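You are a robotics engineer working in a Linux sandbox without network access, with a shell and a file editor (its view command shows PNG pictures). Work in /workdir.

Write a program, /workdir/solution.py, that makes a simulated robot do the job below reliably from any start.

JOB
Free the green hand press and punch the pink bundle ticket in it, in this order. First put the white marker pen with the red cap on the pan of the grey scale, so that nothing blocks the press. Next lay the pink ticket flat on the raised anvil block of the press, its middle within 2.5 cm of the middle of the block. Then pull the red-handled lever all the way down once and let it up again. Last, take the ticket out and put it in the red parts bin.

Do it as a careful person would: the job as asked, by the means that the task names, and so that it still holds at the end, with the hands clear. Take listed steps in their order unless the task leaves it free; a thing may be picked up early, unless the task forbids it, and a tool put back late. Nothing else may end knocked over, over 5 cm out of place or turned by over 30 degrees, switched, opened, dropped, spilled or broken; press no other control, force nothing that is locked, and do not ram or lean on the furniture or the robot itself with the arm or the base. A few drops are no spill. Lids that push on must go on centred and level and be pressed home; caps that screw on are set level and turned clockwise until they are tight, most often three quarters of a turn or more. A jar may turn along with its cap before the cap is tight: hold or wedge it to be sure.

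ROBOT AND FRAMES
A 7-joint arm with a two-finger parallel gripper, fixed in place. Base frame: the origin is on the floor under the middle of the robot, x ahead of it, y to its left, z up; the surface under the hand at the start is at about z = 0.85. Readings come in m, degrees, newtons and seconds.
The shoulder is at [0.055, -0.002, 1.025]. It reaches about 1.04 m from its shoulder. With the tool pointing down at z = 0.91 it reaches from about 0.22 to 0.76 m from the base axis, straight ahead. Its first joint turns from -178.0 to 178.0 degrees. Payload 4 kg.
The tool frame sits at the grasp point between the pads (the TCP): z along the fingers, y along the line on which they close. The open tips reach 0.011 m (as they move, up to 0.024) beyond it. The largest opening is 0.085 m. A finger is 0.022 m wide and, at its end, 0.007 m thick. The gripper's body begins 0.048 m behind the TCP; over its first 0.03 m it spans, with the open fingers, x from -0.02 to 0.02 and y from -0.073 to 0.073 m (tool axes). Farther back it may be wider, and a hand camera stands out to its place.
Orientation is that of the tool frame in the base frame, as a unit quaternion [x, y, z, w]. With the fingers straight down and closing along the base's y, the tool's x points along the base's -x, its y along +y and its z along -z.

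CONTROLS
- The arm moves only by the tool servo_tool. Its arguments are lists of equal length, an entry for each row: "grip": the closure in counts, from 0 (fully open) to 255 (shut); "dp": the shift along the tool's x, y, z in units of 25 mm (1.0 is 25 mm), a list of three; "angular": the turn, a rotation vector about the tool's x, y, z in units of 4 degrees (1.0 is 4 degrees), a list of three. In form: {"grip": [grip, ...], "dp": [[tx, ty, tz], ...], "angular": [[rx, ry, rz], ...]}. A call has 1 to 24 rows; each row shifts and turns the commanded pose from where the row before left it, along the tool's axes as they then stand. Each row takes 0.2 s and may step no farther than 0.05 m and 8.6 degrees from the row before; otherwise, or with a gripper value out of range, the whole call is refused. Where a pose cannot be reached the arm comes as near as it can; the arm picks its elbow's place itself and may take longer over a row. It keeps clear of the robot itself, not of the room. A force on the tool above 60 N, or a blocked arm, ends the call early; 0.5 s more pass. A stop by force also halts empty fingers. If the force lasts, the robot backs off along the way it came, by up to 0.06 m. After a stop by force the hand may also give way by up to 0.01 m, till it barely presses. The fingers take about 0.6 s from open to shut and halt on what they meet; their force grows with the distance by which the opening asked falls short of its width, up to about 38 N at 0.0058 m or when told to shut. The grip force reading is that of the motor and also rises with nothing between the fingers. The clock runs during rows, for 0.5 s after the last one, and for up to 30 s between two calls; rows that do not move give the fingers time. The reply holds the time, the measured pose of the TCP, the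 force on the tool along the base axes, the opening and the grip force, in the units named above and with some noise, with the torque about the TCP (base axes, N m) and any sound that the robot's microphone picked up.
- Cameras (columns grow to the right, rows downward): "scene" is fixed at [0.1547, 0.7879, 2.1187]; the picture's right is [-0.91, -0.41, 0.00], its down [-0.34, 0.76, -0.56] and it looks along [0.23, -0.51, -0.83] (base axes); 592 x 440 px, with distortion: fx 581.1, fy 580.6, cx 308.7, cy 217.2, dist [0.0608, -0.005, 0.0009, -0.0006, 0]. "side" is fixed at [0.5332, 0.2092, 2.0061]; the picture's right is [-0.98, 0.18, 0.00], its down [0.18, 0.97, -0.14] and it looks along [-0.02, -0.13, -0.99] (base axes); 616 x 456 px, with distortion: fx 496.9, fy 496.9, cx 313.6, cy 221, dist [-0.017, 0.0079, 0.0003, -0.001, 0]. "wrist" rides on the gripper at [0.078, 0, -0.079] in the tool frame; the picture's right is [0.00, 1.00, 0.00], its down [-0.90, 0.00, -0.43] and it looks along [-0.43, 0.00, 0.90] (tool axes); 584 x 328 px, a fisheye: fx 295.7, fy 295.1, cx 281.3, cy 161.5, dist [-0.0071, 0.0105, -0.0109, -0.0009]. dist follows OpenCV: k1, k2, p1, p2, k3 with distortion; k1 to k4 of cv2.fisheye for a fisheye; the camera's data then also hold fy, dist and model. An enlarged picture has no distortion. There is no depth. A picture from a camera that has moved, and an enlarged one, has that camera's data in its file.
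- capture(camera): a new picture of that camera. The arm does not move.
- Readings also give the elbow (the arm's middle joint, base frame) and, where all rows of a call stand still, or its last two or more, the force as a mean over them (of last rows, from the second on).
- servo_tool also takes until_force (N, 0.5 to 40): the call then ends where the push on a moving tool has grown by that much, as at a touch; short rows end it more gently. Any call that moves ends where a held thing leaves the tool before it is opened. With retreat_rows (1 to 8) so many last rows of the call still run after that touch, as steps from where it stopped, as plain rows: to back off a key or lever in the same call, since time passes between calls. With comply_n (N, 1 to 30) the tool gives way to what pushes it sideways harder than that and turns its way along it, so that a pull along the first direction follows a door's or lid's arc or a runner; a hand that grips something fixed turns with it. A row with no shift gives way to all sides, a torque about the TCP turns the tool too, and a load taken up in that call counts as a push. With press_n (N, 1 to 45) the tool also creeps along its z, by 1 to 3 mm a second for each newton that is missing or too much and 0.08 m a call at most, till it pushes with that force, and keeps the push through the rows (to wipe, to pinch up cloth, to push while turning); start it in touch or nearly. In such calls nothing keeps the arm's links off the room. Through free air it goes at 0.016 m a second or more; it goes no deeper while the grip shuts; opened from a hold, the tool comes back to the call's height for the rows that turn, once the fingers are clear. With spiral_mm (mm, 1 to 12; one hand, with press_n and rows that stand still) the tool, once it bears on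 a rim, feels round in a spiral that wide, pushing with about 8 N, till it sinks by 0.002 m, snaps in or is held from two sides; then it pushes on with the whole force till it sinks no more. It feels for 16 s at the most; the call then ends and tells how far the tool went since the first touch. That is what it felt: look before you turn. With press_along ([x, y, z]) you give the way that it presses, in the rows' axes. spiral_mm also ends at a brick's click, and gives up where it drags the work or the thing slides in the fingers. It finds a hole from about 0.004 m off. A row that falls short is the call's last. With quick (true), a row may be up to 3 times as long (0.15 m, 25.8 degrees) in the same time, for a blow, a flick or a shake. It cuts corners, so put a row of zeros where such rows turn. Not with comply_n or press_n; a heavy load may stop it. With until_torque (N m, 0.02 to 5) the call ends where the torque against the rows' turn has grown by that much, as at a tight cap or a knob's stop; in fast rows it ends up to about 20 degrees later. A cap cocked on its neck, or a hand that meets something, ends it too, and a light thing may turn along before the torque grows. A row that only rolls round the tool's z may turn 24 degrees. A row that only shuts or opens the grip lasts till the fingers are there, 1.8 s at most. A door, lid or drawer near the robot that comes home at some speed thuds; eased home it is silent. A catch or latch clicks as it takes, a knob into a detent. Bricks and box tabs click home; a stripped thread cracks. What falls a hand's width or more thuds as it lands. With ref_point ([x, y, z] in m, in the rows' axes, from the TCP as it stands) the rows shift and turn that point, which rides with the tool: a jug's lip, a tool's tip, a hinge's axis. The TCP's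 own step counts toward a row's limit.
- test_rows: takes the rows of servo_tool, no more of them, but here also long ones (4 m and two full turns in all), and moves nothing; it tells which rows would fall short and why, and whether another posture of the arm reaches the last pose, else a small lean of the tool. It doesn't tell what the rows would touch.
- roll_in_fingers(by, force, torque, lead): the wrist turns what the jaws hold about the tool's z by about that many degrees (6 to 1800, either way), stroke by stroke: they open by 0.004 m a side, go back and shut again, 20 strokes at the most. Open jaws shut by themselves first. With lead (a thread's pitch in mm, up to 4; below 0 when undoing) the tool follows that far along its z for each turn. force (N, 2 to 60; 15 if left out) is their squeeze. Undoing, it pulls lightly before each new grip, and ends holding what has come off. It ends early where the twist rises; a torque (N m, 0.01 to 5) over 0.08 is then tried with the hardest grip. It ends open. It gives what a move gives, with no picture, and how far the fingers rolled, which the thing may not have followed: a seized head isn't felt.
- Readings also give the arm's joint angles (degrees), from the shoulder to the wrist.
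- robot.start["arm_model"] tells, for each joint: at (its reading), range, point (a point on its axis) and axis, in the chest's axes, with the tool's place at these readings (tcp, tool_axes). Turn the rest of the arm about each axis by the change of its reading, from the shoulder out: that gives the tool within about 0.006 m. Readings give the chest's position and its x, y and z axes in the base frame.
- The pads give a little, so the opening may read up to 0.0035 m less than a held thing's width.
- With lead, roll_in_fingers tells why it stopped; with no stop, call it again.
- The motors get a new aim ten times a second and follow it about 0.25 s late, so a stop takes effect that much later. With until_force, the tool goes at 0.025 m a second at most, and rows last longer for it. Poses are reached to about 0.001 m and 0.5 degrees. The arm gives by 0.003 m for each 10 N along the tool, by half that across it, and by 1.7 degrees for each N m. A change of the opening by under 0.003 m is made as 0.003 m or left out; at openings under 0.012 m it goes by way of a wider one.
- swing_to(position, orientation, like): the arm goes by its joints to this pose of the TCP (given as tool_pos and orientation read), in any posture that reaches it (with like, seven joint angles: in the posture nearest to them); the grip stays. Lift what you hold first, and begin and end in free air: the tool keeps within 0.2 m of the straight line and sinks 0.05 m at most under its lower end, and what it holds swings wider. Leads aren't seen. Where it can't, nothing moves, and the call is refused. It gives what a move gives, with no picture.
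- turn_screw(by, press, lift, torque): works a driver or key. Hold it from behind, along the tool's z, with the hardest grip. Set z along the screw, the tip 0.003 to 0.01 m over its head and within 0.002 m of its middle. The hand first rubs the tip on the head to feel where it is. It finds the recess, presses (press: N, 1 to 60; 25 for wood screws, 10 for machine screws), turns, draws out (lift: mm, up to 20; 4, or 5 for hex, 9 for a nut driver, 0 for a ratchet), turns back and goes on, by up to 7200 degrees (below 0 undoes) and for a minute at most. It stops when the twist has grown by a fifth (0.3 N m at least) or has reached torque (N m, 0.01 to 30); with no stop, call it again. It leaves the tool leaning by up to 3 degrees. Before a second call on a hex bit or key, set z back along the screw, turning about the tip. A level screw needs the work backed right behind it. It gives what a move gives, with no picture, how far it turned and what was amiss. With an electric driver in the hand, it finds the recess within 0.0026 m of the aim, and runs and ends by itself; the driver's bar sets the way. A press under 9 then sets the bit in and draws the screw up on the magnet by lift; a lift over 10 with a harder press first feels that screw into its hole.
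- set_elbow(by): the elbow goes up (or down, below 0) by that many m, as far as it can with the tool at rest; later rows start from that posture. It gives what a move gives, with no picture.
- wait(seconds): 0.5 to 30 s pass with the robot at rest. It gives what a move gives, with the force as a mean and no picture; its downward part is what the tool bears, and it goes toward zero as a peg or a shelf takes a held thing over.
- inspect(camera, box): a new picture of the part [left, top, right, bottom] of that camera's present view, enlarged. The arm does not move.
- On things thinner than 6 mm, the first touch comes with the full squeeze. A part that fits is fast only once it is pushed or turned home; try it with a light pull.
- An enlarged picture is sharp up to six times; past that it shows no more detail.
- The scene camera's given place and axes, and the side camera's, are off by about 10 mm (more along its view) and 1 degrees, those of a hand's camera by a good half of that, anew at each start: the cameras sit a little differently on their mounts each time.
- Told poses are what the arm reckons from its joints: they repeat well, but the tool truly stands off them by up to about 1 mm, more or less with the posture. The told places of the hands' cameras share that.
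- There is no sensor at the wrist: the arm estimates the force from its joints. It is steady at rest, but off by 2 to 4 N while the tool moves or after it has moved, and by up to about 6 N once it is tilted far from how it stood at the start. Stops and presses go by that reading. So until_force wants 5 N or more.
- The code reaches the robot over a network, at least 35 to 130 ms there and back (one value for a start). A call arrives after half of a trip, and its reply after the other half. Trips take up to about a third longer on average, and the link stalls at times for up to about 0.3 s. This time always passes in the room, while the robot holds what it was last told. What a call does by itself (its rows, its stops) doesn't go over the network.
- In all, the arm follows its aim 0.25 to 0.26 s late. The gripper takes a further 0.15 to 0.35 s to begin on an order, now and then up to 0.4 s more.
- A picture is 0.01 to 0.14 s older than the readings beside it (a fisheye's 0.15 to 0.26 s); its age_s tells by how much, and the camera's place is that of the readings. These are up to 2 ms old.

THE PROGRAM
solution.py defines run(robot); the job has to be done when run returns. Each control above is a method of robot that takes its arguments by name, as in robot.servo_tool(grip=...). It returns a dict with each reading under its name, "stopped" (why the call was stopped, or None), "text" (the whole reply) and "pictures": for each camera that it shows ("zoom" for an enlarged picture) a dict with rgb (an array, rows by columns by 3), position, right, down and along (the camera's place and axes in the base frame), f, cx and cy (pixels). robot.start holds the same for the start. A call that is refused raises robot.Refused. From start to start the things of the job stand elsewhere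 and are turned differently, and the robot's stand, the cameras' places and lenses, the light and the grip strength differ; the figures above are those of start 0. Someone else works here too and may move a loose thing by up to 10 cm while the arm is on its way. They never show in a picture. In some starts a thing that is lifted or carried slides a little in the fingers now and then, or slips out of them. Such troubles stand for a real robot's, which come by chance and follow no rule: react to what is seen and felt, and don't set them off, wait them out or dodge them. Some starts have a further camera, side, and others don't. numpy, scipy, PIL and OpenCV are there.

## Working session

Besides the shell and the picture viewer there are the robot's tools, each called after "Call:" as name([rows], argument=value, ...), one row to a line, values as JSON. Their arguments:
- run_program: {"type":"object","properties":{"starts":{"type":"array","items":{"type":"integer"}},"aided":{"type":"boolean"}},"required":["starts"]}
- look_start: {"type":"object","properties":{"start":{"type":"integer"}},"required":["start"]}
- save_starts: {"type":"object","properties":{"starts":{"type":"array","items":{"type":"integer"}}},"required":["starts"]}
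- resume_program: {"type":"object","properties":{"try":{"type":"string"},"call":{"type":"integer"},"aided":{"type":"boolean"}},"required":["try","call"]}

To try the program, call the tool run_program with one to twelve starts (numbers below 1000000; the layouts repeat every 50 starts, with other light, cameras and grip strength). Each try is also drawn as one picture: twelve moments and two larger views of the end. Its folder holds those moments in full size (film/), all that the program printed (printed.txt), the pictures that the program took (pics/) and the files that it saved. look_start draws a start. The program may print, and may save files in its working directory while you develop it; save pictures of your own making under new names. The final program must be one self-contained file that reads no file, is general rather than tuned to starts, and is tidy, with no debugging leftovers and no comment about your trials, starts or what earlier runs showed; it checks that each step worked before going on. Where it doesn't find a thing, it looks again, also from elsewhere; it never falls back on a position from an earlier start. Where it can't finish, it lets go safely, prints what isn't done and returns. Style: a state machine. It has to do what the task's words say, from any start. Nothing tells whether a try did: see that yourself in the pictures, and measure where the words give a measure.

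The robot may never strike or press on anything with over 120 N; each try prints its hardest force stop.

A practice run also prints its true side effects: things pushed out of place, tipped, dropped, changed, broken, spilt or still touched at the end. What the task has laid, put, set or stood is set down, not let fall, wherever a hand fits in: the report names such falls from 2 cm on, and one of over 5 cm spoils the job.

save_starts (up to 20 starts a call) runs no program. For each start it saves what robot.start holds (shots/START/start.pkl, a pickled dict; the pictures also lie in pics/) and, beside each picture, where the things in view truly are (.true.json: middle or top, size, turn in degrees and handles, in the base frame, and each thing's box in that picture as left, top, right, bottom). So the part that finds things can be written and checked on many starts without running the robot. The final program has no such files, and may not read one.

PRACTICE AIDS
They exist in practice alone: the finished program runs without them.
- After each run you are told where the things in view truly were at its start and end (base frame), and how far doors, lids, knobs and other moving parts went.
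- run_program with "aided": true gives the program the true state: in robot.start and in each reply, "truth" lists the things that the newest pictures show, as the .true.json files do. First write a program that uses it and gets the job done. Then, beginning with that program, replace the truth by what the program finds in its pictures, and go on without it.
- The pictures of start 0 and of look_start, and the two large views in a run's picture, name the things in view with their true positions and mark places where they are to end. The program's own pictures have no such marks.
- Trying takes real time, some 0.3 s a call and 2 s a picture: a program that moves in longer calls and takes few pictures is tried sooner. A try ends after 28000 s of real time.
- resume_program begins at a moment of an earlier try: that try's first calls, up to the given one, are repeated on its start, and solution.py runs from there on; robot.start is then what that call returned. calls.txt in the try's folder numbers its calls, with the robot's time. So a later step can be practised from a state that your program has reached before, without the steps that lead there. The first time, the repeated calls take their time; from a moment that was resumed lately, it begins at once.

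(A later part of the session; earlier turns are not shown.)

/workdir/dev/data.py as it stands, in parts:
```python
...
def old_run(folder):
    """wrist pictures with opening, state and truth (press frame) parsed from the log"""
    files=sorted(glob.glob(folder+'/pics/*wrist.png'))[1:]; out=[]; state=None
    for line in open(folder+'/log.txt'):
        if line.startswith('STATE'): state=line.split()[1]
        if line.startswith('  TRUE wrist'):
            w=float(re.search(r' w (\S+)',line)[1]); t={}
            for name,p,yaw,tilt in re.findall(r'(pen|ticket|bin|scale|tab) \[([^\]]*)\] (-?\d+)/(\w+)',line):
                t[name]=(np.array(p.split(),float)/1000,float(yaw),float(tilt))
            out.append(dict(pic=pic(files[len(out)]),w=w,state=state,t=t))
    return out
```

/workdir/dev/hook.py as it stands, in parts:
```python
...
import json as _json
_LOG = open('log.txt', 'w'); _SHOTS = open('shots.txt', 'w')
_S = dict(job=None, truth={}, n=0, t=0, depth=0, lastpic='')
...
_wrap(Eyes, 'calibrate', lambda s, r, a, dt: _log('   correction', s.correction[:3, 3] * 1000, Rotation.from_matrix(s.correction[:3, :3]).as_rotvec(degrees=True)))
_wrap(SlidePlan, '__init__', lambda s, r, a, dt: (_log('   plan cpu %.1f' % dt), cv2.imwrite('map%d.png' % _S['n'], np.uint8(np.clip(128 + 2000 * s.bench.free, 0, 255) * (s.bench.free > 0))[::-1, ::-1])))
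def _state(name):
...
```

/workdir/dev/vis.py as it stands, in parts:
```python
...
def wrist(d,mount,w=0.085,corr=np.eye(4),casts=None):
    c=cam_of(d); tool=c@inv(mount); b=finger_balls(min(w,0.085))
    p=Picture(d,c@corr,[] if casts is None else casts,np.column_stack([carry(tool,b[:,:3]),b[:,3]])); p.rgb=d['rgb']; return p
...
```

Call:
run_program(starts=[56,61,62,63,64,65,66,67])

```text
start 56: the program ran to its end; ended at 266 s after 149 calls; force stops 0; side effects: none; picture: runs/028_start56/film.png
truly, at the start (base frame, m): marker pen middle [0.523, 0.329, 0.907], turned 1.0 degrees; bench scale pan top [0.394, -0.03, 0.868], turned -90.0 degrees; bundle ticket middle [0.251, 0.171, 0.851], turned 90.0 degrees; snap press anvil top [0.541, 0.33, 0.89], turned -90.0 degrees; snap press lever middle [0.532, 0.33, 1.046], turned to -55.0 degrees (shut -55.0, open 0.0); packed bin middle [0.722, -0.183, 0.912], turned 161.0 degrees; bench scale middle [0.376, -0.03, 0.859], turned -90.0 degrees; bench scale tare button middle [0.29, -0.085, 0.869], slid to -0.0 (shut 0.0, open 0.002); zero key middle [0.562, 0.106, 0.897], slid to -0.0 (shut 0.0, open 0.005); leather tab middle [0.376, 0.17, 0.852], turned -90.0 degrees; count key middle [0.562, 0.149, 0.897], slid to -0.0 (shut 0.0, open 0.005); poly bag middle [0.349, -0.29, 0.85], its own corners [[0.276, -0.24, 0.85], [0.276, -0.34, 0.851], [0.416, -0.34, 0.85], [0.416, -0.24, 0.85]], 100% lying open; sealer arm middle [0.556, -0.336, 0.985], turned to -16.0 degrees (shut -16.0, open 0.0); tally counter middle [0.556, 0.13, 0.871], turned -90.0 degrees; bag sealer middle [0.556, -0.37, 0.9], turned -90.0 degrees
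truly, at the end (base frame, m): marker pen middle [0.396, -0.03, 0.877], turned -135.0 degrees; bench scale pan top [0.394, -0.03, 0.868], turned -90.0 degrees; bundle ticket middle [0.75, -0.191, 0.855], turned -107.0 degrees; snap press anvil top [0.541, 0.33, 0.89], turned -90.0 degrees; snap press lever middle [0.532, 0.33, 1.046], turned to -55.0 degrees (shut -55.0, open 0.0); packed bin middle [0.723, -0.183, 0.913], turned 162.0 degrees; bench scale middle [0.376, -0.03, 0.859], turned -90.0 degrees; bench scale tare button middle [0.29, -0.085, 0.869], slid to -0.0 (shut 0.0, open 0.002); zero key middle [0.562, 0.106, 0.897], slid to -0.0 (shut 0.0, open 0.005); leather tab middle [0.376, 0.17, 0.852], turned -90.0 degrees; poly bag middle [0.349, -0.29, 0.85], its own corners [[0.276, -0.24, 0.85], [0.276, -0.34, 0.851], [0.416, -0.34, 0.85], [0.416, -0.24, 0.85]], 100% lying open; count key middle [0.562, 0.149, 0.897], slid to -0.0 (shut 0.0, open 0.005); tally counter middle [0.556, 0.13, 0.871], turned -90.0 degrees; sealer arm middle [0.556, -0.336, 0.985], turned to -16.0 degrees (shut -16.0, open 0.0); bag sealer middle [0.556, -0.37, 0.9], turned -90.0 degrees; poly bag middle [0.349, -0.415, 0.85], its own corners [[0.276, -0.365, 0.85], [0.276, -0.465, 0.851], [0.416, -0.465, 0.85], [0.416, -0.365, 0.85]], 100% lying open
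truly, parts that move: snap press lever turns from -55 (shut) to 0 (open) degrees: -55 at the start, -55 to 0 on the way, -55 at the end; bench scale tare button slides from 0 (shut) to 2 (open) mm: -0 at the start, -0 to -0 on the way, -0 at the end; zero key slides from 0 (shut) to 5 (open) mm: -0 at the start, -0 to -0 on the way, -0 at the end; count key slides from 0 (shut) to 5 (open) mm: -0 at the start, -0 to -0 on the way, -0 at the end; sealer arm turns from -16 (shut) to 0 (open) degrees: -16 at the start, -16 to -16 on the way, -16 at the end; top left drawer unit drawer slides from 0 (shut) to 475 (open) mm: 0 at the start, 0 to 0 on the way, 0 at the end; second left drawer unit drawer slides from 0 (shut) to 475 (open) mm: 0 at the start, 0 to 0 on the way, 0 at the end

start 61: the program ran to its end; ended at 329 s after 193 calls; force stops 0; side effects: none; picture: runs/028_start61/film.png
truly, at the start (base frame, m): marker pen middle [0.523, 0.329, 0.907], turned 1.0 degrees; bench scale pan top [0.394, -0.03, 0.868], turned -90.0 degrees; bundle ticket middle [0.453, 0.164, 0.851], turned 90.0 degrees; snap press anvil top [0.541, 0.33, 0.89], turned -90.0 degrees; snap press lever middle [0.532, 0.33, 1.046], turned to -55.0 degrees (shut -55.0, open 0.0); packed bin middle [0.708, -0.258, 0.912], turned -5.0 degrees; sealer arm middle [0.556, -0.336, 0.985], turned to -16.0 degrees (shut -16.0, open 0.0); bench scale middle [0.376, -0.03, 0.859], turned -90.0 degrees; zero key middle [0.562, 0.106, 0.897], slid to -0.0 (shut 0.0, open 0.005); bench scale tare button middle [0.29, -0.085, 0.869], slid to -0.0 (shut 0.0, open 0.002); count key middle [0.562, 0.149, 0.897], slid to -0.0 (shut 0.0, open 0.005); tally counter middle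 [0.556, 0.13, 0.871], turned -90.0 degrees; poly bag middle [0.349, -0.29, 0.85], its own corners [[0.276, -0.24, 0.85], [0.276, -0.34, 0.851], [0.416, -0.34, 0.85], [0.416, -0.24, 0.85]], 100% lying open; bag sealer middle [0.556, -0.37, 0.9], turned -90.0 degrees; leather tab middle [0.376, 0.17, 0.852], turned -90.0 degrees; parts scoop middle [0.736, 0.11, 0.871], turned -90.0 degrees
truly, at the end (base frame, m): marker pen middle [0.396, -0.029, 0.877], turned -135.0 degrees; bench scale pan top [0.394, -0.03, 0.868], turned -90.0 degrees; bundle ticket middle [0.733, -0.254, 0.855], turned -91.0 degrees; snap press anvil top [0.541, 0.33, 0.89], turned -90.0 degrees; snap press lever middle [0.532, 0.33, 1.046], turned to -55.0 degrees (shut -55.0, open 0.0); packed bin middle [0.709, -0.258, 0.913], turned -4.0 degrees; bench scale middle [0.376, -0.03, 0.859], turned -90.0 degrees; bench scale tare button middle [0.29, -0.085, 0.869], slid to -0.0 (shut 0.0, open 0.002); zero key middle [0.562, 0.106, 0.897], slid to -0.0 (shut 0.0, open 0.005); leather tab middle [0.376, 0.17, 0.852], turned -90.0 degrees; poly bag middle [0.349, -0.29, 0.85], its own corners [[0.276, -0.24, 0.85], [0.276, -0.34, 0.851], [0.416, -0.34, 0.85], [0.416, -0.24, 0.85]], 100% lying open; count key middle [0.562, 0.149, 0.897], slid to -0.0 (shut 0.0, open 0.005); tally counter middle [0.556, 0.13, 0.871], turned -90.0 degrees; sealer arm middle [0.556, -0.336, 0.985], turned to -16.0 degrees (shut -16.0, open 0.0); bag sealer middle [0.556, -0.37, 0.9], turned -90.0 degrees; poly bag middle [0.349, -0.415, 0.85], its own corners [[0.276, -0.365, 0.85], [0.276, -0.465, 0.851], [0.416, -0.465, 0.85], [0.416, -0.365, 0.85]], 100% lying open
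truly, parts that move: snap press lever turns from -55 (shut) to 0 (open) degrees: -55 at the start, -55 to 0 on the way, -55 at the end; sealer arm turns from -16 (shut) to 0 (open) degrees: -16 at the start, -16 to -16 on the way, -16 at the end; zero key slides from 0 (shut) to 5 (open) mm: -0 at the start, -0 to -0 on the way, -0 at the end; bench scale tare button slides from 0 (shut) to 2 (open) mm: -0 at the start, -0 to -0 on the way, -0 at the end; count key slides from 0 (shut) to 5 (open) mm: -0 at the start, -0 to -0 on the way, -0 at the end

start 62: the program ran to its end; ended at 591 s after 311 calls; force stops 0; side effects: tally zero was pressed out of turn; picture: runs/028_start62/film.png
truly, at the start (base frame, m): marker pen middle [0.573, 0.379, 0.907], turned 1.0 degrees; bench scale pan top [0.444, 0.02, 0.868], turned -90.0 degrees; bundle ticket middle [0.343, 0.218, 0.851], turned 90.0 degrees; snap press anvil top [0.591, 0.38, 0.89], turned -90.0 degrees; snap press lever middle [0.582, 0.38, 1.046], turned to -55.0 degrees (shut -55.0, open 0.0); packed bin middle [0.663, -0.03, 0.912], turned 90.0 degrees; bench scale tare button middle [0.34, -0.035, 0.869], slid to -0.0 (shut 0.0, open 0.002); bench scale middle [0.426, 0.02, 0.859], turned -90.0 degrees; poly bag middle [0.399, -0.24, 0.85], its own corners [[0.326, -0.19, 0.85], [0.326, -0.29, 0.851], [0.466, -0.29, 0.85], [0.466, -0.19, 0.85]], 100% lying open; sealer arm middle [0.606, -0.286, 0.985], turned to -16.0 degrees (shut -16.0, open 0.0); leather tab middle [0.426, 0.22, 0.852], turned -90.0 degrees; zero key middle [0.612, 0.156, 0.897], slid to -0.0 (shut 0.0, open 0.005); count key middle [0.612, 0.199, 0.897], slid to -0.0 (shut 0.0, open 0.005);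 tally counter middle [0.606, 0.18, 0.871], turned -90.0 degrees; poly bag middle [0.399, -0.365, 0.85], its own corners [[0.326, -0.315, 0.85], [0.326, -0.415, 0.851], [0.466, -0.415, 0.85], [0.466, -0.315, 0.85]], 100% lying open; bag sealer middle [0.606, -0.32, 0.9], turned -90.0 degrees
truly, at the end (base frame, m): 
truly, parts that move: snap press lever turns from -55 (shut) to 0 (open) degrees: -55 at the start, -55 to 0 on the way, -55 at the end; bench scale tare button slides from 0 (shut) to 2 (open) mm: -0 at the start, -0 to -0 on the way, -0 at the end; sealer arm turns from -16 (shut) to 0 (open) degrees: -16 at the start, -16 to -16 on the way, -16 at the end; zero key slides from 0 (shut) to 5 (open) mm: -0 at the start, -0 to 2.7 on the way, -0 at the end; count key slides from 0 (shut) to 5 (open) mm: -0 at the start, -0 to -0 on the way, -0 at the end
BIN_TICKET: what the hand held slipped out of the fingers

start 63: the program ran to its end; ended at 250 s after 126 calls; force stops 0; side effects: none; picture: runs/028_start63/film.png
truly, at the start (base frame, m): marker pen middle [0.573, 0.429, 0.907], turned 1.0 degrees; bench scale pan top [0.444, 0.07, 0.868], turned -90.0 degrees; bundle ticket middle [0.452, 0.431, 0.851], turned 90.0 degrees; snap press anvil top [0.591, 0.43, 0.89], turned -90.0 degrees; snap press lever middle [0.582, 0.43, 1.046], turned to -55.0 degrees (shut -55.0, open 0.0); packed bin middle [0.663, 0.02, 0.912], turned 90.0 degrees; bench scale middle [0.426, 0.07, 0.859], turned -90.0 degrees; sealer arm middle [0.606, -0.236, 0.985], turned to -16.0 degrees (shut -16.0, open 0.0); bench scale tare button middle [0.34, 0.015, 0.869], slid to -0.0 (shut 0.0, open 0.002); zero key middle [0.612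, 0.206, 0.897], slid to -0.0 (shut 0.0, open 0.005); poly bag middle [0.399, -0.19, 0.85], its own corners [[0.326, -0.14, 0.85], [0.326, -0.24, 0.851], [0.466, -0.24, 0.85], [0.466, -0.14, 0.85]], 100% lying open; count key middle [0.612, 0.249, 0.897], slid to -0.0 (shut 0.0, open 0.005); tally counter middle [0.606, 0.23, 0.871], turned -90.0 degrees; bag sealer middle [0.606, -0.27, 0.9], turned -90.0 degrees; leather tab middle [0.426, 0.27, 0.852], turned -90.0 degrees; poly bag middle [0.399, -0.315, 0.85], its own corners [[0.326, -0.265, 0.85], [0.326, -0.365, 0.851], [0.466, -0.365, 0.85], [0.466, -0.265, 0.85]], 100% lying open
truly, at the end (base frame, m): marker pen middle [0.439, 0.072, 0.877], turned -44.0 degrees; bench scale pan top [0.444, 0.07, 0.868], turned -90.0 degrees; bundle ticket middle [0.669, 0.049, 0.855], turned 180.0 degrees; snap press anvil top [0.591, 0.43, 0.89], turned -90.0 degrees; snap press lever middle [0.582, 0.43, 1.046], turned to -55.0 degrees (shut -55.0, open 0.0); packed bin middle [0.663, 0.02, 0.913], turned 90.0 degrees; bench scale middle [0.426, 0.07, 0.859], turned -90.0 degrees; bench scale tare button middle [0.34, 0.015, 0.869], slid to -0.0 (shut 0.0, open 0.002); leather tab middle [0.426, 0.27, 0.852], turned -90.0 degrees; zero key middle [0.612, 0.206, 0.897], slid to -0.0 (shut 0.0, open 0.005); count key middle [0.612, 0.249, 0.897], slid to -0.0 (shut 0.0, open 0.005); tally counter middle [0.606, 0.23, 0.871], turned -90.0 degrees; poly bag middle [0.399, -0.19, 0.85], its own corners [[0.326, -0.14, 0.85], [0.326, -0.24, 0.851], [0.466, -0.24, 0.85], [0.466, -0.14, 0.85]], 100% lying open; sealer arm middle [0.606, -0.236, 0.985], turned to -16.0 degrees (shut -16.0, open 0.0); top left drawer unit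 drawer middle [0.513, 0.199, 0.729], slid to 0.0 (shut 0.0, open 0.475)
truly, parts that move: snap press lever turns from -55 (shut) to 0 (open) degrees: -55 at the start, -55 to -0 on the way, -55 at the end; sealer arm turns from -16 (shut) to 0 (open) degrees: -16 at the start, -16 to -16 on the way, -16 at the end; bench scale tare button slides from 0 (shut) to 2 (open) mm: -0 at the start, -0 to -0 on the way, -0 at the end; zero key slides from 0 (shut) to 5 (open) mm: -0 at the start, -0 to -0 on the way, -0 at the end; count key slides from 0 (shut) to 5 (open) mm: -0 at the start, -0 to -0 on the way, -0 at the end; top left drawer unit drawer slides from 0 (shut) to 475 (open) mm: 0 at the start, 0 to 0 on the way, 0 at the end; second left drawer unit drawer slides from 0 (shut) to 475 (open) mm: 0 at the start, 0 to 0 on the way, 0 at the end

start 64: the program ran to its end; ended at 308 s after 165 calls; force stops 0; side effects: none; picture: runs/028_start64/film.png
truly, at the start (base frame, m): marker pen middle [0.523, 0.379, 0.907], turned 1.0 degrees; bench scale pan top [0.394, 0.02, 0.868], turned -90.0 degrees; bundle ticket middle [0.322, 0.328, 0.851], turned 90.0 degrees; snap press anvil top [0.541, 0.38, 0.89], turned -90.0 degrees; snap press lever middle [0.532, 0.38, 1.046], turned to -55.0 degrees (shut -55.0, open 0.0); packed bin middle [0.613, -0.03, 0.912], turned 90.0 degrees; bench scale middle [0.376, 0.02, 0.859], turned -90.0 degrees; bench scale tare button middle [0.29, -0.035, 0.869], slid to -0.0 (shut 0.0, open 0.002); zero key middle [0.562, 0.156, 0.897], slid to -0.0 (shut 0.0, open 0.005); sealer arm middle [0.556, -0.286, 0.985], turned to -16.0 degrees (shut -16.0, open 0.0); poly bag middle [0.349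, -0.24, 0.85], its own corners [[0.276, -0.19, 0.85], [0.276, -0.29, 0.851], [0.416, -0.29, 0.85], [0.416, -0.19, 0.85]], 100% lying open; leather tab middle [0.376, 0.22, 0.852], turned -90.0 degrees; count key middle [0.562, 0.199, 0.897], slid to -0.0 (shut 0.0, open 0.005); tally counter middle [0.556, 0.18, 0.871], turned -90.0 degrees; bag sealer middle [0.556, -0.32, 0.9], turned -90.0 degrees; top left drawer unit drawer middle [0.463, 0.149, 0.729], slid to 0.0 (shut 0.0, open 0.475)
truly, at the end (base frame, m): marker pen middle [0.392, 0.02, 0.877], turned -45.0 degrees; bench scale pan top [0.394, 0.02, 0.868], turned -90.0 degrees; bundle ticket middle [0.612, -0.054, 0.855], turned -176.0 degrees; snap press anvil top [0.541, 0.38, 0.89], turned -90.0 degrees; snap press lever middle [0.532, 0.38, 1.046], turned to -55.0 degrees (shut -55.0, open 0.0); packed bin middle [0.613, -0.03, 0.913], turned 90.0 degrees; bench scale middle [0.376, 0.02, 0.859], turned -90.0 degrees; bench scale tare button middle [0.29, -0.035, 0.869], slid to -0.0 (shut 0.0, open 0.002); zero key middle [0.562, 0.156, 0.897], slid to -0.0 (shut 0.0, open 0.005); leather tab middle [0.376, 0.22, 0.852], turned -90.0 degrees; count key middle [0.562, 0.199, 0.897], slid to -0.0 (shut 0.0, open 0.005); tally counter middle [0.556, 0.18, 0.871], turned -90.0 degrees; poly bag middle [0.349, -0.24, 0.85], its own corners [[0.276, -0.19, 0.85], [0.276, -0.29, 0.851], [0.416, -0.29, 0.85], [0.416, -0.19, 0.85]], 100% lying open; sealer arm middle [0.556, -0.286, 0.985], turned to -16.0 degrees (shut -16.0, open 0.0); top left drawer unit drawer middle [0.463, 0.149, 0.729], slid to 0.0 (shut 0.0, open 0.475)
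truly, parts that move: snap press lever turns from -55 (shut) to 0 (open) degrees: -55 at the start, -55 to 0 on the way, -55 at the end; bench scale tare button slides from 0 (shut) to 2 (open) mm: -0 at the start, -0 to -0 on the way, -0 at the end; zero key slides from 0 (shut) to 5 (open) mm: -0 at the start, -0 to -0 on the way, -0 at the end; sealer arm turns from -16 (shut) to 0 (open) degrees: -16 at the start, -16 to -16 on the way, -16 at the end; count key slides from 0 (shut) to 5 (open) mm: -0 at the start, -0 to -0 on the way, -0 at the end; top left drawer unit drawer slides from 0 (shut) to 475 (open) mm: 0 at the start, 0 to 0 on the way, 0 at the end; second left drawer unit drawer slides from 0 (shut) to 475 (open) mm: 0 at the start, 0 to 0 on the way, 0 at the end
PINCH_TICKET: the fingers did not get the ticket

start 65: the program ran to its end; ended at 270 s after 138 calls; force stops 0; side effects: none; picture: runs/028_start65/film.png
truly, at the start (base frame, m): marker pen middle [0.603, -0.137, 0.907], turned -44.0 degrees; bench scale pan top [0.257, -0.3, 0.868], turned -135.0 degrees; bundle ticket middle [0.497, -0.066, 0.851], turned 45.0 degrees; snap press anvil top [0.616, -0.149, 0.89], turned -135.0 degrees; snap press lever middle [0.61, -0.143, 1.046], turned to -55.0 degrees (shut -55.0, open 0.0); packed bin middle [0.408, -0.646, 0.912], turned -42.0 degrees; leather tab middle [0.386, -0.146, 0.852], turned -135.0 degrees; count key middle [0.503, -0.292, 0.897], slid to -0.0 (shut 0.0, open 0.005); zero key middle [0.472, -0.322, 0.897], slid to -0.0 (shut 0.0, open 0.005); bench scale middle [0.245, -0.287, 0.859], turned -135.0 degrees; tally counter middle [0.485, -0.301, 0.871], turned -135.0 degrees; bench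 scale tare button middle [0.145, -0.265, 0.869], slid to -0.0 (shut 0.0, open 0.002)
truly, at the end (base frame, m): marker pen middle [0.259, -0.301, 0.877], turned 180.0 degrees; bench scale pan top [0.257, -0.3, 0.868], turned -135.0 degrees; bundle ticket middle [0.428, -0.667, 0.855], turned 48.0 degrees; snap press anvil top [0.616, -0.149, 0.89], turned -135.0 degrees; snap press lever middle [0.61, -0.143, 1.046], turned to -55.0 degrees (shut -55.0, open 0.0); packed bin middle [0.408, -0.646, 0.913], turned -42.0 degrees; bench scale middle [0.245, -0.287, 0.859], turned -135.0 degrees; bench scale tare button middle [0.145, -0.265, 0.869], slid to -0.0 (shut 0.0, open 0.002); zero key middle [0.472, -0.322, 0.897], slid to -0.0 (shut 0.0, open 0.005); count key middle [0.503, -0.292, 0.897], slid to -0.0 (shut 0.0, open 0.005); leather tab middle [0.386, -0.146, 0.852], turned -135.0 degrees; tally counter middle [0.485, -0.301, 0.871], turned -135.0 degrees; poly bag middle [0.042, -0.452, 0.85], its own corners [[0.025, -0.365, 0.85], [-0.045, -0.436, 0.851], [0.054, -0.535, 0.85], [0.125, -0.464, 0.85]], 100% lying open; sealer arm middle [0.156, -0.63, 0.985], turned to -16.0 degrees (shut -16.0, open 0.0); parts scoop middle [0.598, -0.443, 0.871], turned -135.0 degrees
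truly, parts that move: snap press lever turns from -55 (shut) to 0 (open) degrees: -55 at the start, -55 to 0 on the way, -55 at the end; count key slides from 0 (shut) to 5 (open) mm: -0 at the start, -0 to -0 on the way, -0 at the end; zero key slides from 0 (shut) to 5 (open) mm: -0 at the start, -0 to -0 on the way, -0 at the end; bench scale tare button slides from 0 (shut) to 2 (open) mm: -0 at the start, -0 to -0 on the way, -0 at the end; sealer arm turns from -16 (shut) to 0 (open) degrees: -16 at the start, -16 to -16 on the way, -16 at the end

start 66: the program ran to its end; ended at 247 s after 131 calls; force stops 0; side effects: none; picture: runs/028_start66/film.png
truly, at the start (base frame, m): marker pen middle [0.579, -0.523, 0.907], turned -89.0 degrees; bench scale pan top [0.22, -0.394, 0.868], turned 180.0 degrees; bundle ticket middle [0.65, -0.351, 0.851], turned 0.0 degrees; snap press anvil top [0.58, -0.541, 0.89], turned 180.0 degrees; snap press lever middle [0.58, -0.532, 1.046], turned to -55.0 degrees (shut -55.0, open 0.0); packed bin middle [0.029, -0.73, 0.912], turned 84.0 degrees
truly, at the end (base frame, m): marker pen middle [0.22, -0.391, 0.877], turned -134.0 degrees; bench scale pan top [0.22, -0.394, 0.868], turned -180.0 degrees; bundle ticket middle [0.008, -0.754, 0.855], turned 177.0 degrees; snap press anvil top [0.58, -0.541, 0.89], turned 180.0 degrees; snap press lever middle [0.58, -0.532, 1.046], turned to -55.0 degrees (shut -55.0, open 0.0); packed bin middle [0.029, -0.73, 0.913], turned 84.0 degrees; bench scale middle [0.22, -0.376, 0.859], turned -180.0 degrees; bench scale tare button middle [0.165, -0.29, 0.869], slid to -0.0 (shut 0.0, open 0.002); zero key middle [0.356, -0.562, 0.897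], slid to -0.0 (shut 0.0, open 0.005); leather tab middle [0.42, -0.376, 0.852], turned -180.0 degrees; poly bag middle [-0.04, -0.349, 0.85], its own corners [[0.01, -0.276, 0.85], [-0.09, -0.276, 0.851], [-0.09, -0.416, 0.85], [0.01, -0.416, 0.85]], 100% lying open; count key middle [0.399, -0.562, 0.897], slid to -0.0 (shut 0.0, open 0.005); tally counter middle [0.38, -0.556, 0.871], turned 180.0 degrees; sealer arm middle [-0.086, -0.556, 0.985], turned to -16.0 degrees (shut -16.0, open 0.0); top left drawer unit drawer middle [0.349, -0.463, 0.729], slid to 0.0 (shut 0.0, open 0.475); bag sealer middle [-0.12, -0.556, 0.9], turned 180.0 degrees
truly, parts that move: snap press lever turns from -55 (shut) to 0 (open) degrees: -55 at the start, -55 to 0 on the way, -55 at the end; count key slides from 0 (shut) to 5 (open) mm: -0 at the start, -0 to -0 on the way, -0 at the end; zero key slides from 0 (shut) to 5 (open) mm: -0 at the start, -0 to -0 on the way, -0 at the end; top left drawer unit drawer slides from 0 (shut) to 475 (open) mm: 0 at the start, 0 to 0 on the way, 0 at the end; bench scale tare button slides from 0 (shut) to 2 (open) mm: -0 at the start, -0 to -0 on the way, -0 at the end; sealer arm turns from -16 (shut) to 0 (open) degrees: -16 at the start, -16 to -16 on the way, -16 at the end; second left drawer unit drawer slides from 0 (shut) to 475 (open) mm: 0 at the start, 0 to 0 on the way, 0 at the end

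start 67: the program ran to its end; ended at 320 s after 164 calls; force stops 0; side effects: none; picture: runs/028_start67/film.png
truly, at the start (base frame, m): marker pen middle [0.523, 0.379, 0.907], turned 1.0 degrees; bench scale pan top [0.394, 0.02, 0.868], turned -90.0 degrees; bundle ticket middle [0.238, 0.333, 0.851], turned 90.0 degrees; snap press anvil top [0.541, 0.38, 0.89], turned -90.0 degrees; snap press lever middle [0.532, 0.38, 1.046], turned to -55.0 degrees (shut -55.0, open 0.0); packed bin middle [0.613, -0.03, 0.912], turned 90.0 degrees; bench scale middle [0.376, 0.02, 0.859], turned -90.0 degrees; bench scale tare button middle [0.29, -0.035, 0.869], slid to -0.0 (shut 0.0, open 0.002); zero key middle [0.562, 0.156, 0.897], slid to -0.0 (shut 0.0, open 0.005); leather tab middle [0.376, 0.22, 0.852], turned -90.0 degrees; sealer arm middle [0.556, -0.286, 0.985], turned to -16.0 degrees (shut -16.0, open 0.0); count key middle [0.562, 0.199, 0.897], slid to -0.0 (shut 0.0, open 0.005); poly bag middle [0.349, -0.24, 0.85], its own corners [[0.276, -0.19, 0.85], [0.276, -0.29, 0.851], [0.416, -0.29, 0.85], [0.416, -0.19, 0.85]], 100% lying open; tally counter middle [0.556, 0.18, 0.871], turned -90.0 degrees; bag sealer middle [0.556, -0.32, 0.9], turned -90.0 degrees
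truly, at the end (base frame, m): marker pen middle [0.392, 0.021, 0.877], turned -45.0 degrees; bench scale pan top [0.394, 0.02, 0.868], turned -90.0 degrees; bundle ticket middle [0.613, -0.056, 0.855], turned -177.0 degrees; snap press anvil top [0.541, 0.38, 0.89], turned -90.0 degrees; snap press lever middle [0.532, 0.38, 1.046], turned to -55.0 degrees (shut -55.0, open 0.0); packed bin middle [0.613, -0.03, 0.913], turned 90.0 degrees; bench scale middle [0.376, 0.02, 0.859], turned -90.0 degrees; bench scale tare button middle [0.29, -0.035, 0.869], slid to -0.0 (shut 0.0, open 0.002); zero key middle [0.562, 0.156, 0.897], slid to -0.0 (shut 0.0, open 0.005); leather tab middle [0.376, 0.22, 0.852], turned -90.0 degrees; count key middle [0.562, 0.199, 0.897], slid to -0.0 (shut 0.0, open 0.005); tally counter middle [0.556, 0.18, 0.871], turned -90.0 degrees; poly bag middle [0.349, -0.24, 0.85], its own corners [[0.276, -0.19, 0.85], [0.276, -0.29, 0.851], [0.416, -0.29, 0.85], [0.416, -0.19, 0.85]], 100% lying open; sealer arm middle [0.556, -0.286, 0.985], turned to -16.0 degrees (shut -16.0, open 0.0)
truly, parts that move: snap press lever turns from -55 (shut) to 0 (open) degrees: -55 at the start, -55 to 0 on the way, -55 at the end; bench scale tare button slides from 0 (shut) to 2 (open) mm: -0 at the start, -0 to -0 on the way, -0 at the end; zero key slides from 0 (shut) to 5 (open) mm: -0 at the start, -0 to -0 on the way, -0 at the end; sealer arm turns from -16 (shut) to 0 (open) degrees: -16 at the start, -16 to -16 on the way, -16 at the end; count key slides from 0 (shut) to 5 (open) mm: -0 at the start, -0 to -0 on the way, -0 at the end; top left drawer unit drawer slides from 0 (shut) to 475 (open) mm: 0 at the start, 0 to 0 on the way,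 0 at the end; second left drawer unit drawer slides from 0 (shut) to 475 (open) mm: 0 at the start, 0 to 0 on the way, 0 at the end
```

```bash
cd /workdir; awk '/STATE bin_ticket/{f=1} f' runs/028_start62/log.txt | cut -c1-130 | grep -v "  pic\|plan cpu\|begin" | head -70; echo; for d in runs/028*; do echo $d; awk '/^STATE/{s=$2} s=="bin_ticket" && /carried/' $d/log.txt | sed 's/ q .*//; s/carried//' | tr -s ' ' | tr '\n' ' '; echo; done; grep -h "refused from" runs/028*/log.txt
```

```text
STATE bin_ticket call 129 t 238.8
   carried [-111 -101  183] [-100 -187  261] q [59 22  6 82 54 93 73]
   carried [ -51 -205  248] [   7 -235  254] q [42 25 12 69 34 88 34]
   stop 132 the held thing left the tool; the commanded pose is now the measured one
   sound 132 heard: thud
TROUBLE bin_ticket what the hand held slipped out of the fingers
STATE recover call 132 t 248.5
STATE find_ticket call 133 t 250.0
   find ticket shown 1.0 matched 0.923 at [  65 -270   22] yaw 109 tilt 37 cpu 0.3
   find ticket shown 1.0 matched 0.947 at [  65 -269   12] yaw 109 tilt 39 cpu 0.1
STATE free_ticket call 138 t 256.2
   go [ 150 -255   39] [ 149 -256   -3] lean 20
   touch 144 True left 4.2 F [-0.6 -2.4  1.4]
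   go [ 150 -254    1] [  92 -276    1] lean 20
   touch 145 False left 1.3 F [ 0.3 -2.8  0.2]
STATE find_ticket call 147 t 276.2
   find ticket shown 1.0 matched 0.912 at [  16 -293   -4] yaw 101 tilt 1 cpu 0.1
   fit ticket shown 1.0 matched 0.912 at [  17 -293    1] yaw 101 tilt 0
STATE free_ticket call 150 t 280.2
   go [ -25 -240   41] [ -25 -241   -3] lean 0
   touch 156 True left 44.3 F [-1.  -1.7 -0.3]
   go [ -25 -241   41] [ -18 -265   41] lean 0
   touch 157 False left 1.7 F [-0.8 -0.4 -0.8]
STATE find_ticket call 159 t 294.4
   find ticket shown 1.0 matched 0.922 at [  17 -292   -2] yaw 101 tilt 1 cpu 0.1
   fit ticket shown 1.0 matched 0.922 at [  17 -293    1] yaw 101 tilt 0
STATE free_ticket call 162 t 297.8
   go [ -41 -243   38] [ -41 -243   -3] lean 0
   touch 167 False left 2.4 F [-1.9 -2.2  4.8]
   go [ -41 -243   -1] [ -36 -269   -1] lean 0
   touch 168 False left 0.7 F [-2.4  0.   1.6]
STATE find_ticket call 169 t 316.3
   find ticket shown 1.0 matched 0.755 at [  17 -313   -3] yaw 95 tilt 1 cpu 0.8
   fit ticket shown 1.0 matched 0.755 at [  17 -313    1] yaw 95 tilt 0
STATE free_ticket call 172 t 320.0
   go [ -20 -257   39] [ -20 -257   -3] lean 20
   touch 176 True left 42.3 F [-1.  -2.6  1.8]
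   go [ -20 -257   39] [ -18 -283   39] lean 20
   touch 177 False left 0.4 F [-1.  -2.9  0.3]
STATE find_ticket call 178 t 333.8
   find ticket shown 1.0 matched 0.716 at [  18 -316   -3] yaw 95 tilt 1 cpu 0.9
   fit ticket shown 1.0 matched 0.716 at [  18 -315    1] yaw 95 tilt 0
STATE free_ticket call 182 t 339.3
   go [  61 -253   39] [  60 -253   -3] lean 20
   touch 188 True left 42.4 F [-1.  -3.1  0.3]
   go [  60 -253   39] [  63 -279   39] lean 20
   touch 189 False left 0.7 F [-2.  -1.7 -0.7]
STATE find_ticket call 190 t 357.8
   find ticket shown 1.0 matched 0.716 at [  16 -317   -2] yaw 95 tilt 1 cpu 0.8
   fit ticket shown 1.0 matched 0.716 at [  16 -317    1] yaw 95 tilt 0
STATE free_ticket call 193 t 362.1
   go [ -37 -261   39] [ -36 -262   -3] lean 20
   touch 197 True left 4.0 F [-0.2 -2.2  1.3]
   go [ -36 -260    1] [ -34 -288    1] lean 20
   touch 198 False left 1.5 F [-0.7  0.   0.5]
STATE find_ticket call 200 t 378.8
   find ticket shown 1.0 matched 0.706 at [  18 -319   -2] yaw 95 tilt 1 cpu 0.7
   fit ticket shown 1.0 matched 0.706 at [  18 -319    1] yaw 95 tilt 0
STATE free_ticket call 204 t 383.6
   go [  -3 -262   39] [  -3 -262   -3] lean 20
   touch 209 True left 42.3 F [-1.2 -3.7  0.9]
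   go [  -3 -262   39] [   1 -287   39] lean 20
   touch 210 False left 0.6 F [-0.8 -2.1 -0.5]
STATE find_ticket call 211 t 396.9
   find ticket shown 1.0 matched 0.721 at [   7 -327   50] yaw -86 tilt 22 cpu 0.7
   find ticket shown 1.0 matched 0.714 at [  17 -318   -5] yaw 95 tilt 0 cpu 0.5
   fit ticket shown 1.0 matched 0.709 at [  16 -318    1] yaw 95 tilt 0
STATE free_ticket call 216 t 402.8
   go [ -21 -263   39] [ -21 -262   -3] lean 20
   touch 220 True left 4.2 F [-0.8 -2.5  0.1]

runs/028_start56
 [-120 -91 131] [-117 -183 160]  [-138 -249 184] [-167 -283 210]  [-138 -272 201] [ -81 -273 217]  [ -7 -303 259] [ 61 -370 326]  [ 103 -409 315] [ 141 -454 302] 
runs/028_start61
 [-186 -86 141] [-263 -143 185]  [-210 -141 186] [-114 -162 214]  [ -2 -245 273] [ 74 -398 359]  [ 102 -444 329] [ 123 -495 302] 
runs/028_start62
 [-111 -101 183] [-100 -187 261]  [ -51 -205 248] [ 7 -235 254] 
runs/028_start63
 [-118 -114 147] [-122 -211 190]  [-116 -232 177] [-100 -243 177]  [ -75 -253 190] [ -42 -270 216]  [ 44 -343 243] [ 113 -472 302] 
runs/028_start64
 [-108 -95 149] [ -86 -180 205]  [ -40 -196 206] [ 17 -226 225]  [ 72 -279 259] [ 115 -354 302] 
runs/028_start65
 [-152 67 181] [-139 96 307]  [-128 77 457] [-128 -5 608]  [-52 -30 574] [ 27 -85 533]  [ 96 -172 484] [ 144 -286 428]  [ 162 -416 367] [ 147 -548 302] 
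runs/028_start66
 [-135 -95 158] [-145 -185 212]  [-103 -242 184] [ -51 -281 195]  [ 17 -332 250] [ 83 -420 345]  [ 111 -468 324] [ 132 -521 302] 
runs/028_start67
 [-135 -65 182] [-139 -133 263]  [ -79 -151 246] [ -8 -189 250]  [ 62 -257 271] [ 114 -355 302] 
   refused from [ 34   2 -10  47   2  99  10] to [ 49  -2 -10  41   4 100  54]
   refused from [ 39  -1 -15  43   3 100  41] to [ 49  -2 -10  41   4 100  54]
   refused from [ 41  -2 -17  42   3 100  50] to [ 49  -2 -10  41   4 100  54]
```

```bash
cd /workdir; ls runs/028_start62/*.png | xargs -n1 basename | tr '\n' ' '; grep "  pic" runs/028_start62/log.txt | awk '$2>130' | awk '{printf "%s%s ", $2,$3}'; ls runs/028_start62/pics | grep png | tail -32 | tr '\n' ' '; python3 - <<'E'
import cv2,glob,numpy as np
d='/workdir/runs/028_start62/'
ms=sorted(glob.glob(d+'map*.png'),key=lambda s:int(s.split('map')[-1][:-4]))
ms=[m for m in ms if int(m.split('map')[-1][:-4])>130]
sel=[ms[0],ms[1],ms[3],ms[6]]
ims=[]
for m in sel:
    im=cv2.imread(m); # rows: u from 0.4 down; cols: v from .35 down
    def px(u,v): return int((0.35-v)/0.002),int((0.4-u)/0.002)
    cv2.rectangle(im,px(-0.02,-0.155),px(0.05,-0.245),(0,0,255),1)
    x0,y0=px(0.25,0.0); x1,y1=px(-0.2,-0.55)
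    ims.append(cv2.putText(im[y0:y1,x0:x1].copy(),m.split('/')[-1],(5,15),0,0.5,(0,255,0)))
top=np.hstack(ims)
ps=sorted(glob.glob(d+'pics/*wrist.png'))
import json
sh=[json.loads(l) for l in open(d+'shots.txt')]
idx=[s['idx'] for s in sh if s['state']=='find_ticket']
print(idx)
want=[i for i in idx if i>150][:6]
pics=[cv2.imread(d+'pics/%03d_wrist.png'%i) for i in (want[1],want[2],want[4],want[5])]
W=top.shape[1]
rows=[cv2.resize(np.hstack(pics[i:i+2]),(W,int(328*W/1168))) for i in (0,2)]
cv2.imwrite('/tmp/v.png',np.vstack([top]+rows))
E
```

```text
film.png map138.png map150.png map162.png map172.png map182.png map193.png map204.png map216.png map225.png map234.png map244.png map254.png map265.png map276.png map289.png map298.png map45.png 136#155 138#158 150#171 162#184 172#195 182#206 193#218 204#230 214#241 216#244 225#254 234#264 244#275 254#286 265#298 274#308 276#311 287#323 289#326 298#336 308#347 311#351 056_scene.png 058_wrist.png 068_wrist.png 078_wrist.png 088_wrist.png 097_wrist.png 103_wrist.png 122_wrist.png 147_wrist.png 152_wrist.png 167_wrist.png 169_wrist.png 183_wrist.png 196_wrist.png 207_wrist.png 218_wrist.png 230_wrist.png 243_wrist.png 253_wrist.png 256_wrist.png 265_wrist.png 275_wrist.png 286_wrist.png 297_wrist.png 308_wrist.png 318_wrist.png 320_wrist.png 332_wrist.png 334_wrist.png 344_wrist.png 354_wrist.png 357_wrist.png [52, 55, 113, 135, 155, 158, 171, 184, 195, 206, 218, 230, 241, 244, 254, 264, 275, 286, 298, 308, 311, 323, 326, 336, 347][ WARN:0@0.042] global loadsave.cpp:275 findDecoder imread_('/workdir/runs/028_start62/pics/158_wrist.png'): can't open/read file: check file path/integrity
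[ WARN:0@0.042] global loadsave.cpp:275 findDecoder imread_('/workdir/runs/028_start62/pics/171_wrist.png'): can't open/read file: check file path/integrity
[ WARN:0@0.042] global loadsave.cpp:275 findDecoder imread_('/workdir/runs/028_start62/pics/195_wrist.png'): can't open/read file: check file path/integrity
[ WARN:0@0.042] global loadsave.cpp:275 findDecoder imread_('/workdir/runs/028_start62/pics/206_wrist.png'): can't open/read file: check file path/integrity
Traceback (most recent call last):
  File "<stdin>", line 22, in <module>
cv2.error: OpenCV(4.12.0) :-1: error: (-5:Bad argument) in function 'resize'
> Overload resolution failed:
>  - src data type = object is not supported
>  - Expected Ptr<cv::UMat> for argument 'src'
```

View /tmp/v.png

```text
The path /tmp/v.png does not exist. Please provide a valid path.
```

```bash
cd /workdir; python3 - <<'E'
import cv2,glob,numpy as np
d='/workdir/runs/028_start62/'
ims=[]
for n in (138,150,172,204):
    im=cv2.imread(d+'map%d.png'%n)
    def px(u,v): return int((0.35-v)/0.002),int((0.4-u)/0.002)
    cv2.rectangle(im,px(-0.02,-0.155),px(0.05,-0.245),(0,0,255),1)
    x0,y0=px(0.25,0.0); x1,y1=px(-0.2,-0.55)
    ims.append(cv2.putText(im[y0:y1,x0:x1].copy(),str(n),(5,15),0,0.5,(0,255,0)))
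top=np.hstack(ims)
pics=[cv2.imread(d+'pics/%03d_wrist.png'%i) for i in (167,183,207,243)]
W=top.shape[1]
rows=[cv2.resize(np.hstack(pics[i:i+2]),(W,int(328*W/1168))) for i in (0,2)]
cv2.imwrite('/tmp/v.png',np.vstack([top]+rows))
E
awk '/STATE bin_ticket/{f=1} f' runs/028_start62/log.txt | cut -c1-130 | grep "go \|find ticket\|STATE [sp]" | sed -n 24,60p
```

```text
   find ticket shown 1.0 matched 0.714 at [  17 -318   -5] yaw 95 tilt 0 cpu 0.5
   go [ -21 -263   39] [ -21 -262   -3] lean 20
   go [ -22 -262    1] [ -18 -288    1] lean 20
   find ticket shown 1.0 matched 0.716 at [  18 -322   -3] yaw 96 tilt 2 cpu 0.8
   go [ -35 -268   39] [ -35 -267   -3] lean 20
   go [ -35 -267    1] [ -33 -293    1] lean 20
   find ticket shown 1.0 matched 0.716 at [  18 -324   -3] yaw 96 tilt 2 cpu 0.7
   go [  43 -262   39] [  43 -262   -3] lean 20
   go [  42 -261   19] [  46 -288   19] lean 20
   find ticket shown 1.0 matched 0.706 at [  19 -324   -2] yaw 96 tilt 1 cpu 0.7
   go [  60 -260   38] [  60 -260   -3] lean 20
   go [  60 -260   13] [  61 -286   13] lean 20
   find ticket shown 1.0 matched 0.706 at [  18 -325   -2] yaw 96 tilt 1 cpu 0.7
   go [  44 -263   39] [  44 -263   -3] lean 20
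   go [  44 -263   13] [  46 -289   13] lean 20
   find ticket shown 1.0 matched 0.706 at [  19 -325   -2] yaw 96 tilt 1 cpu 1.1
   go [  -3 -267   39] [  -3 -268   -3] lean 20
   go [  -4 -267   10] [   2 -293   10] lean 20
   find ticket shown 1.0 matched 0.712 at [   9 -334   53] yaw -86 tilt 22 cpu 0.8
   find ticket shown 1.0 matched 0.709 at [  19 -325   -6] yaw 96 tilt 2 cpu 0.6
   go [  59 -261   39] [  59 -261   -3] lean 20
   go [  60 -262   11] [  62 -287   11] lean 20
   find ticket shown 1.0 matched 0.721 at [   8 -333   51] yaw 94 tilt 21 cpu 0.8
   find ticket shown 1.0 matched 0.714 at [  18 -324    4] yaw 96 tilt 2 cpu 0.7
   go [ -20 -269   39] [ -20 -269   -3] lean 20
   go [ -20 -268    1] [ -17 -295    1] lean 20
   find ticket shown 1.0 matched 0.706 at [  19 -326   -2] yaw 97 tilt 2 cpu 0.8
   go [  60 -261   39] [  59 -261   -3] lean 20
   go [  60 -261   12] [  63 -287   12] lean 20
   find ticket shown 1.0 matched 0.673 at [  16 -339   41] yaw 98 tilt 30 cpu 0.7
```

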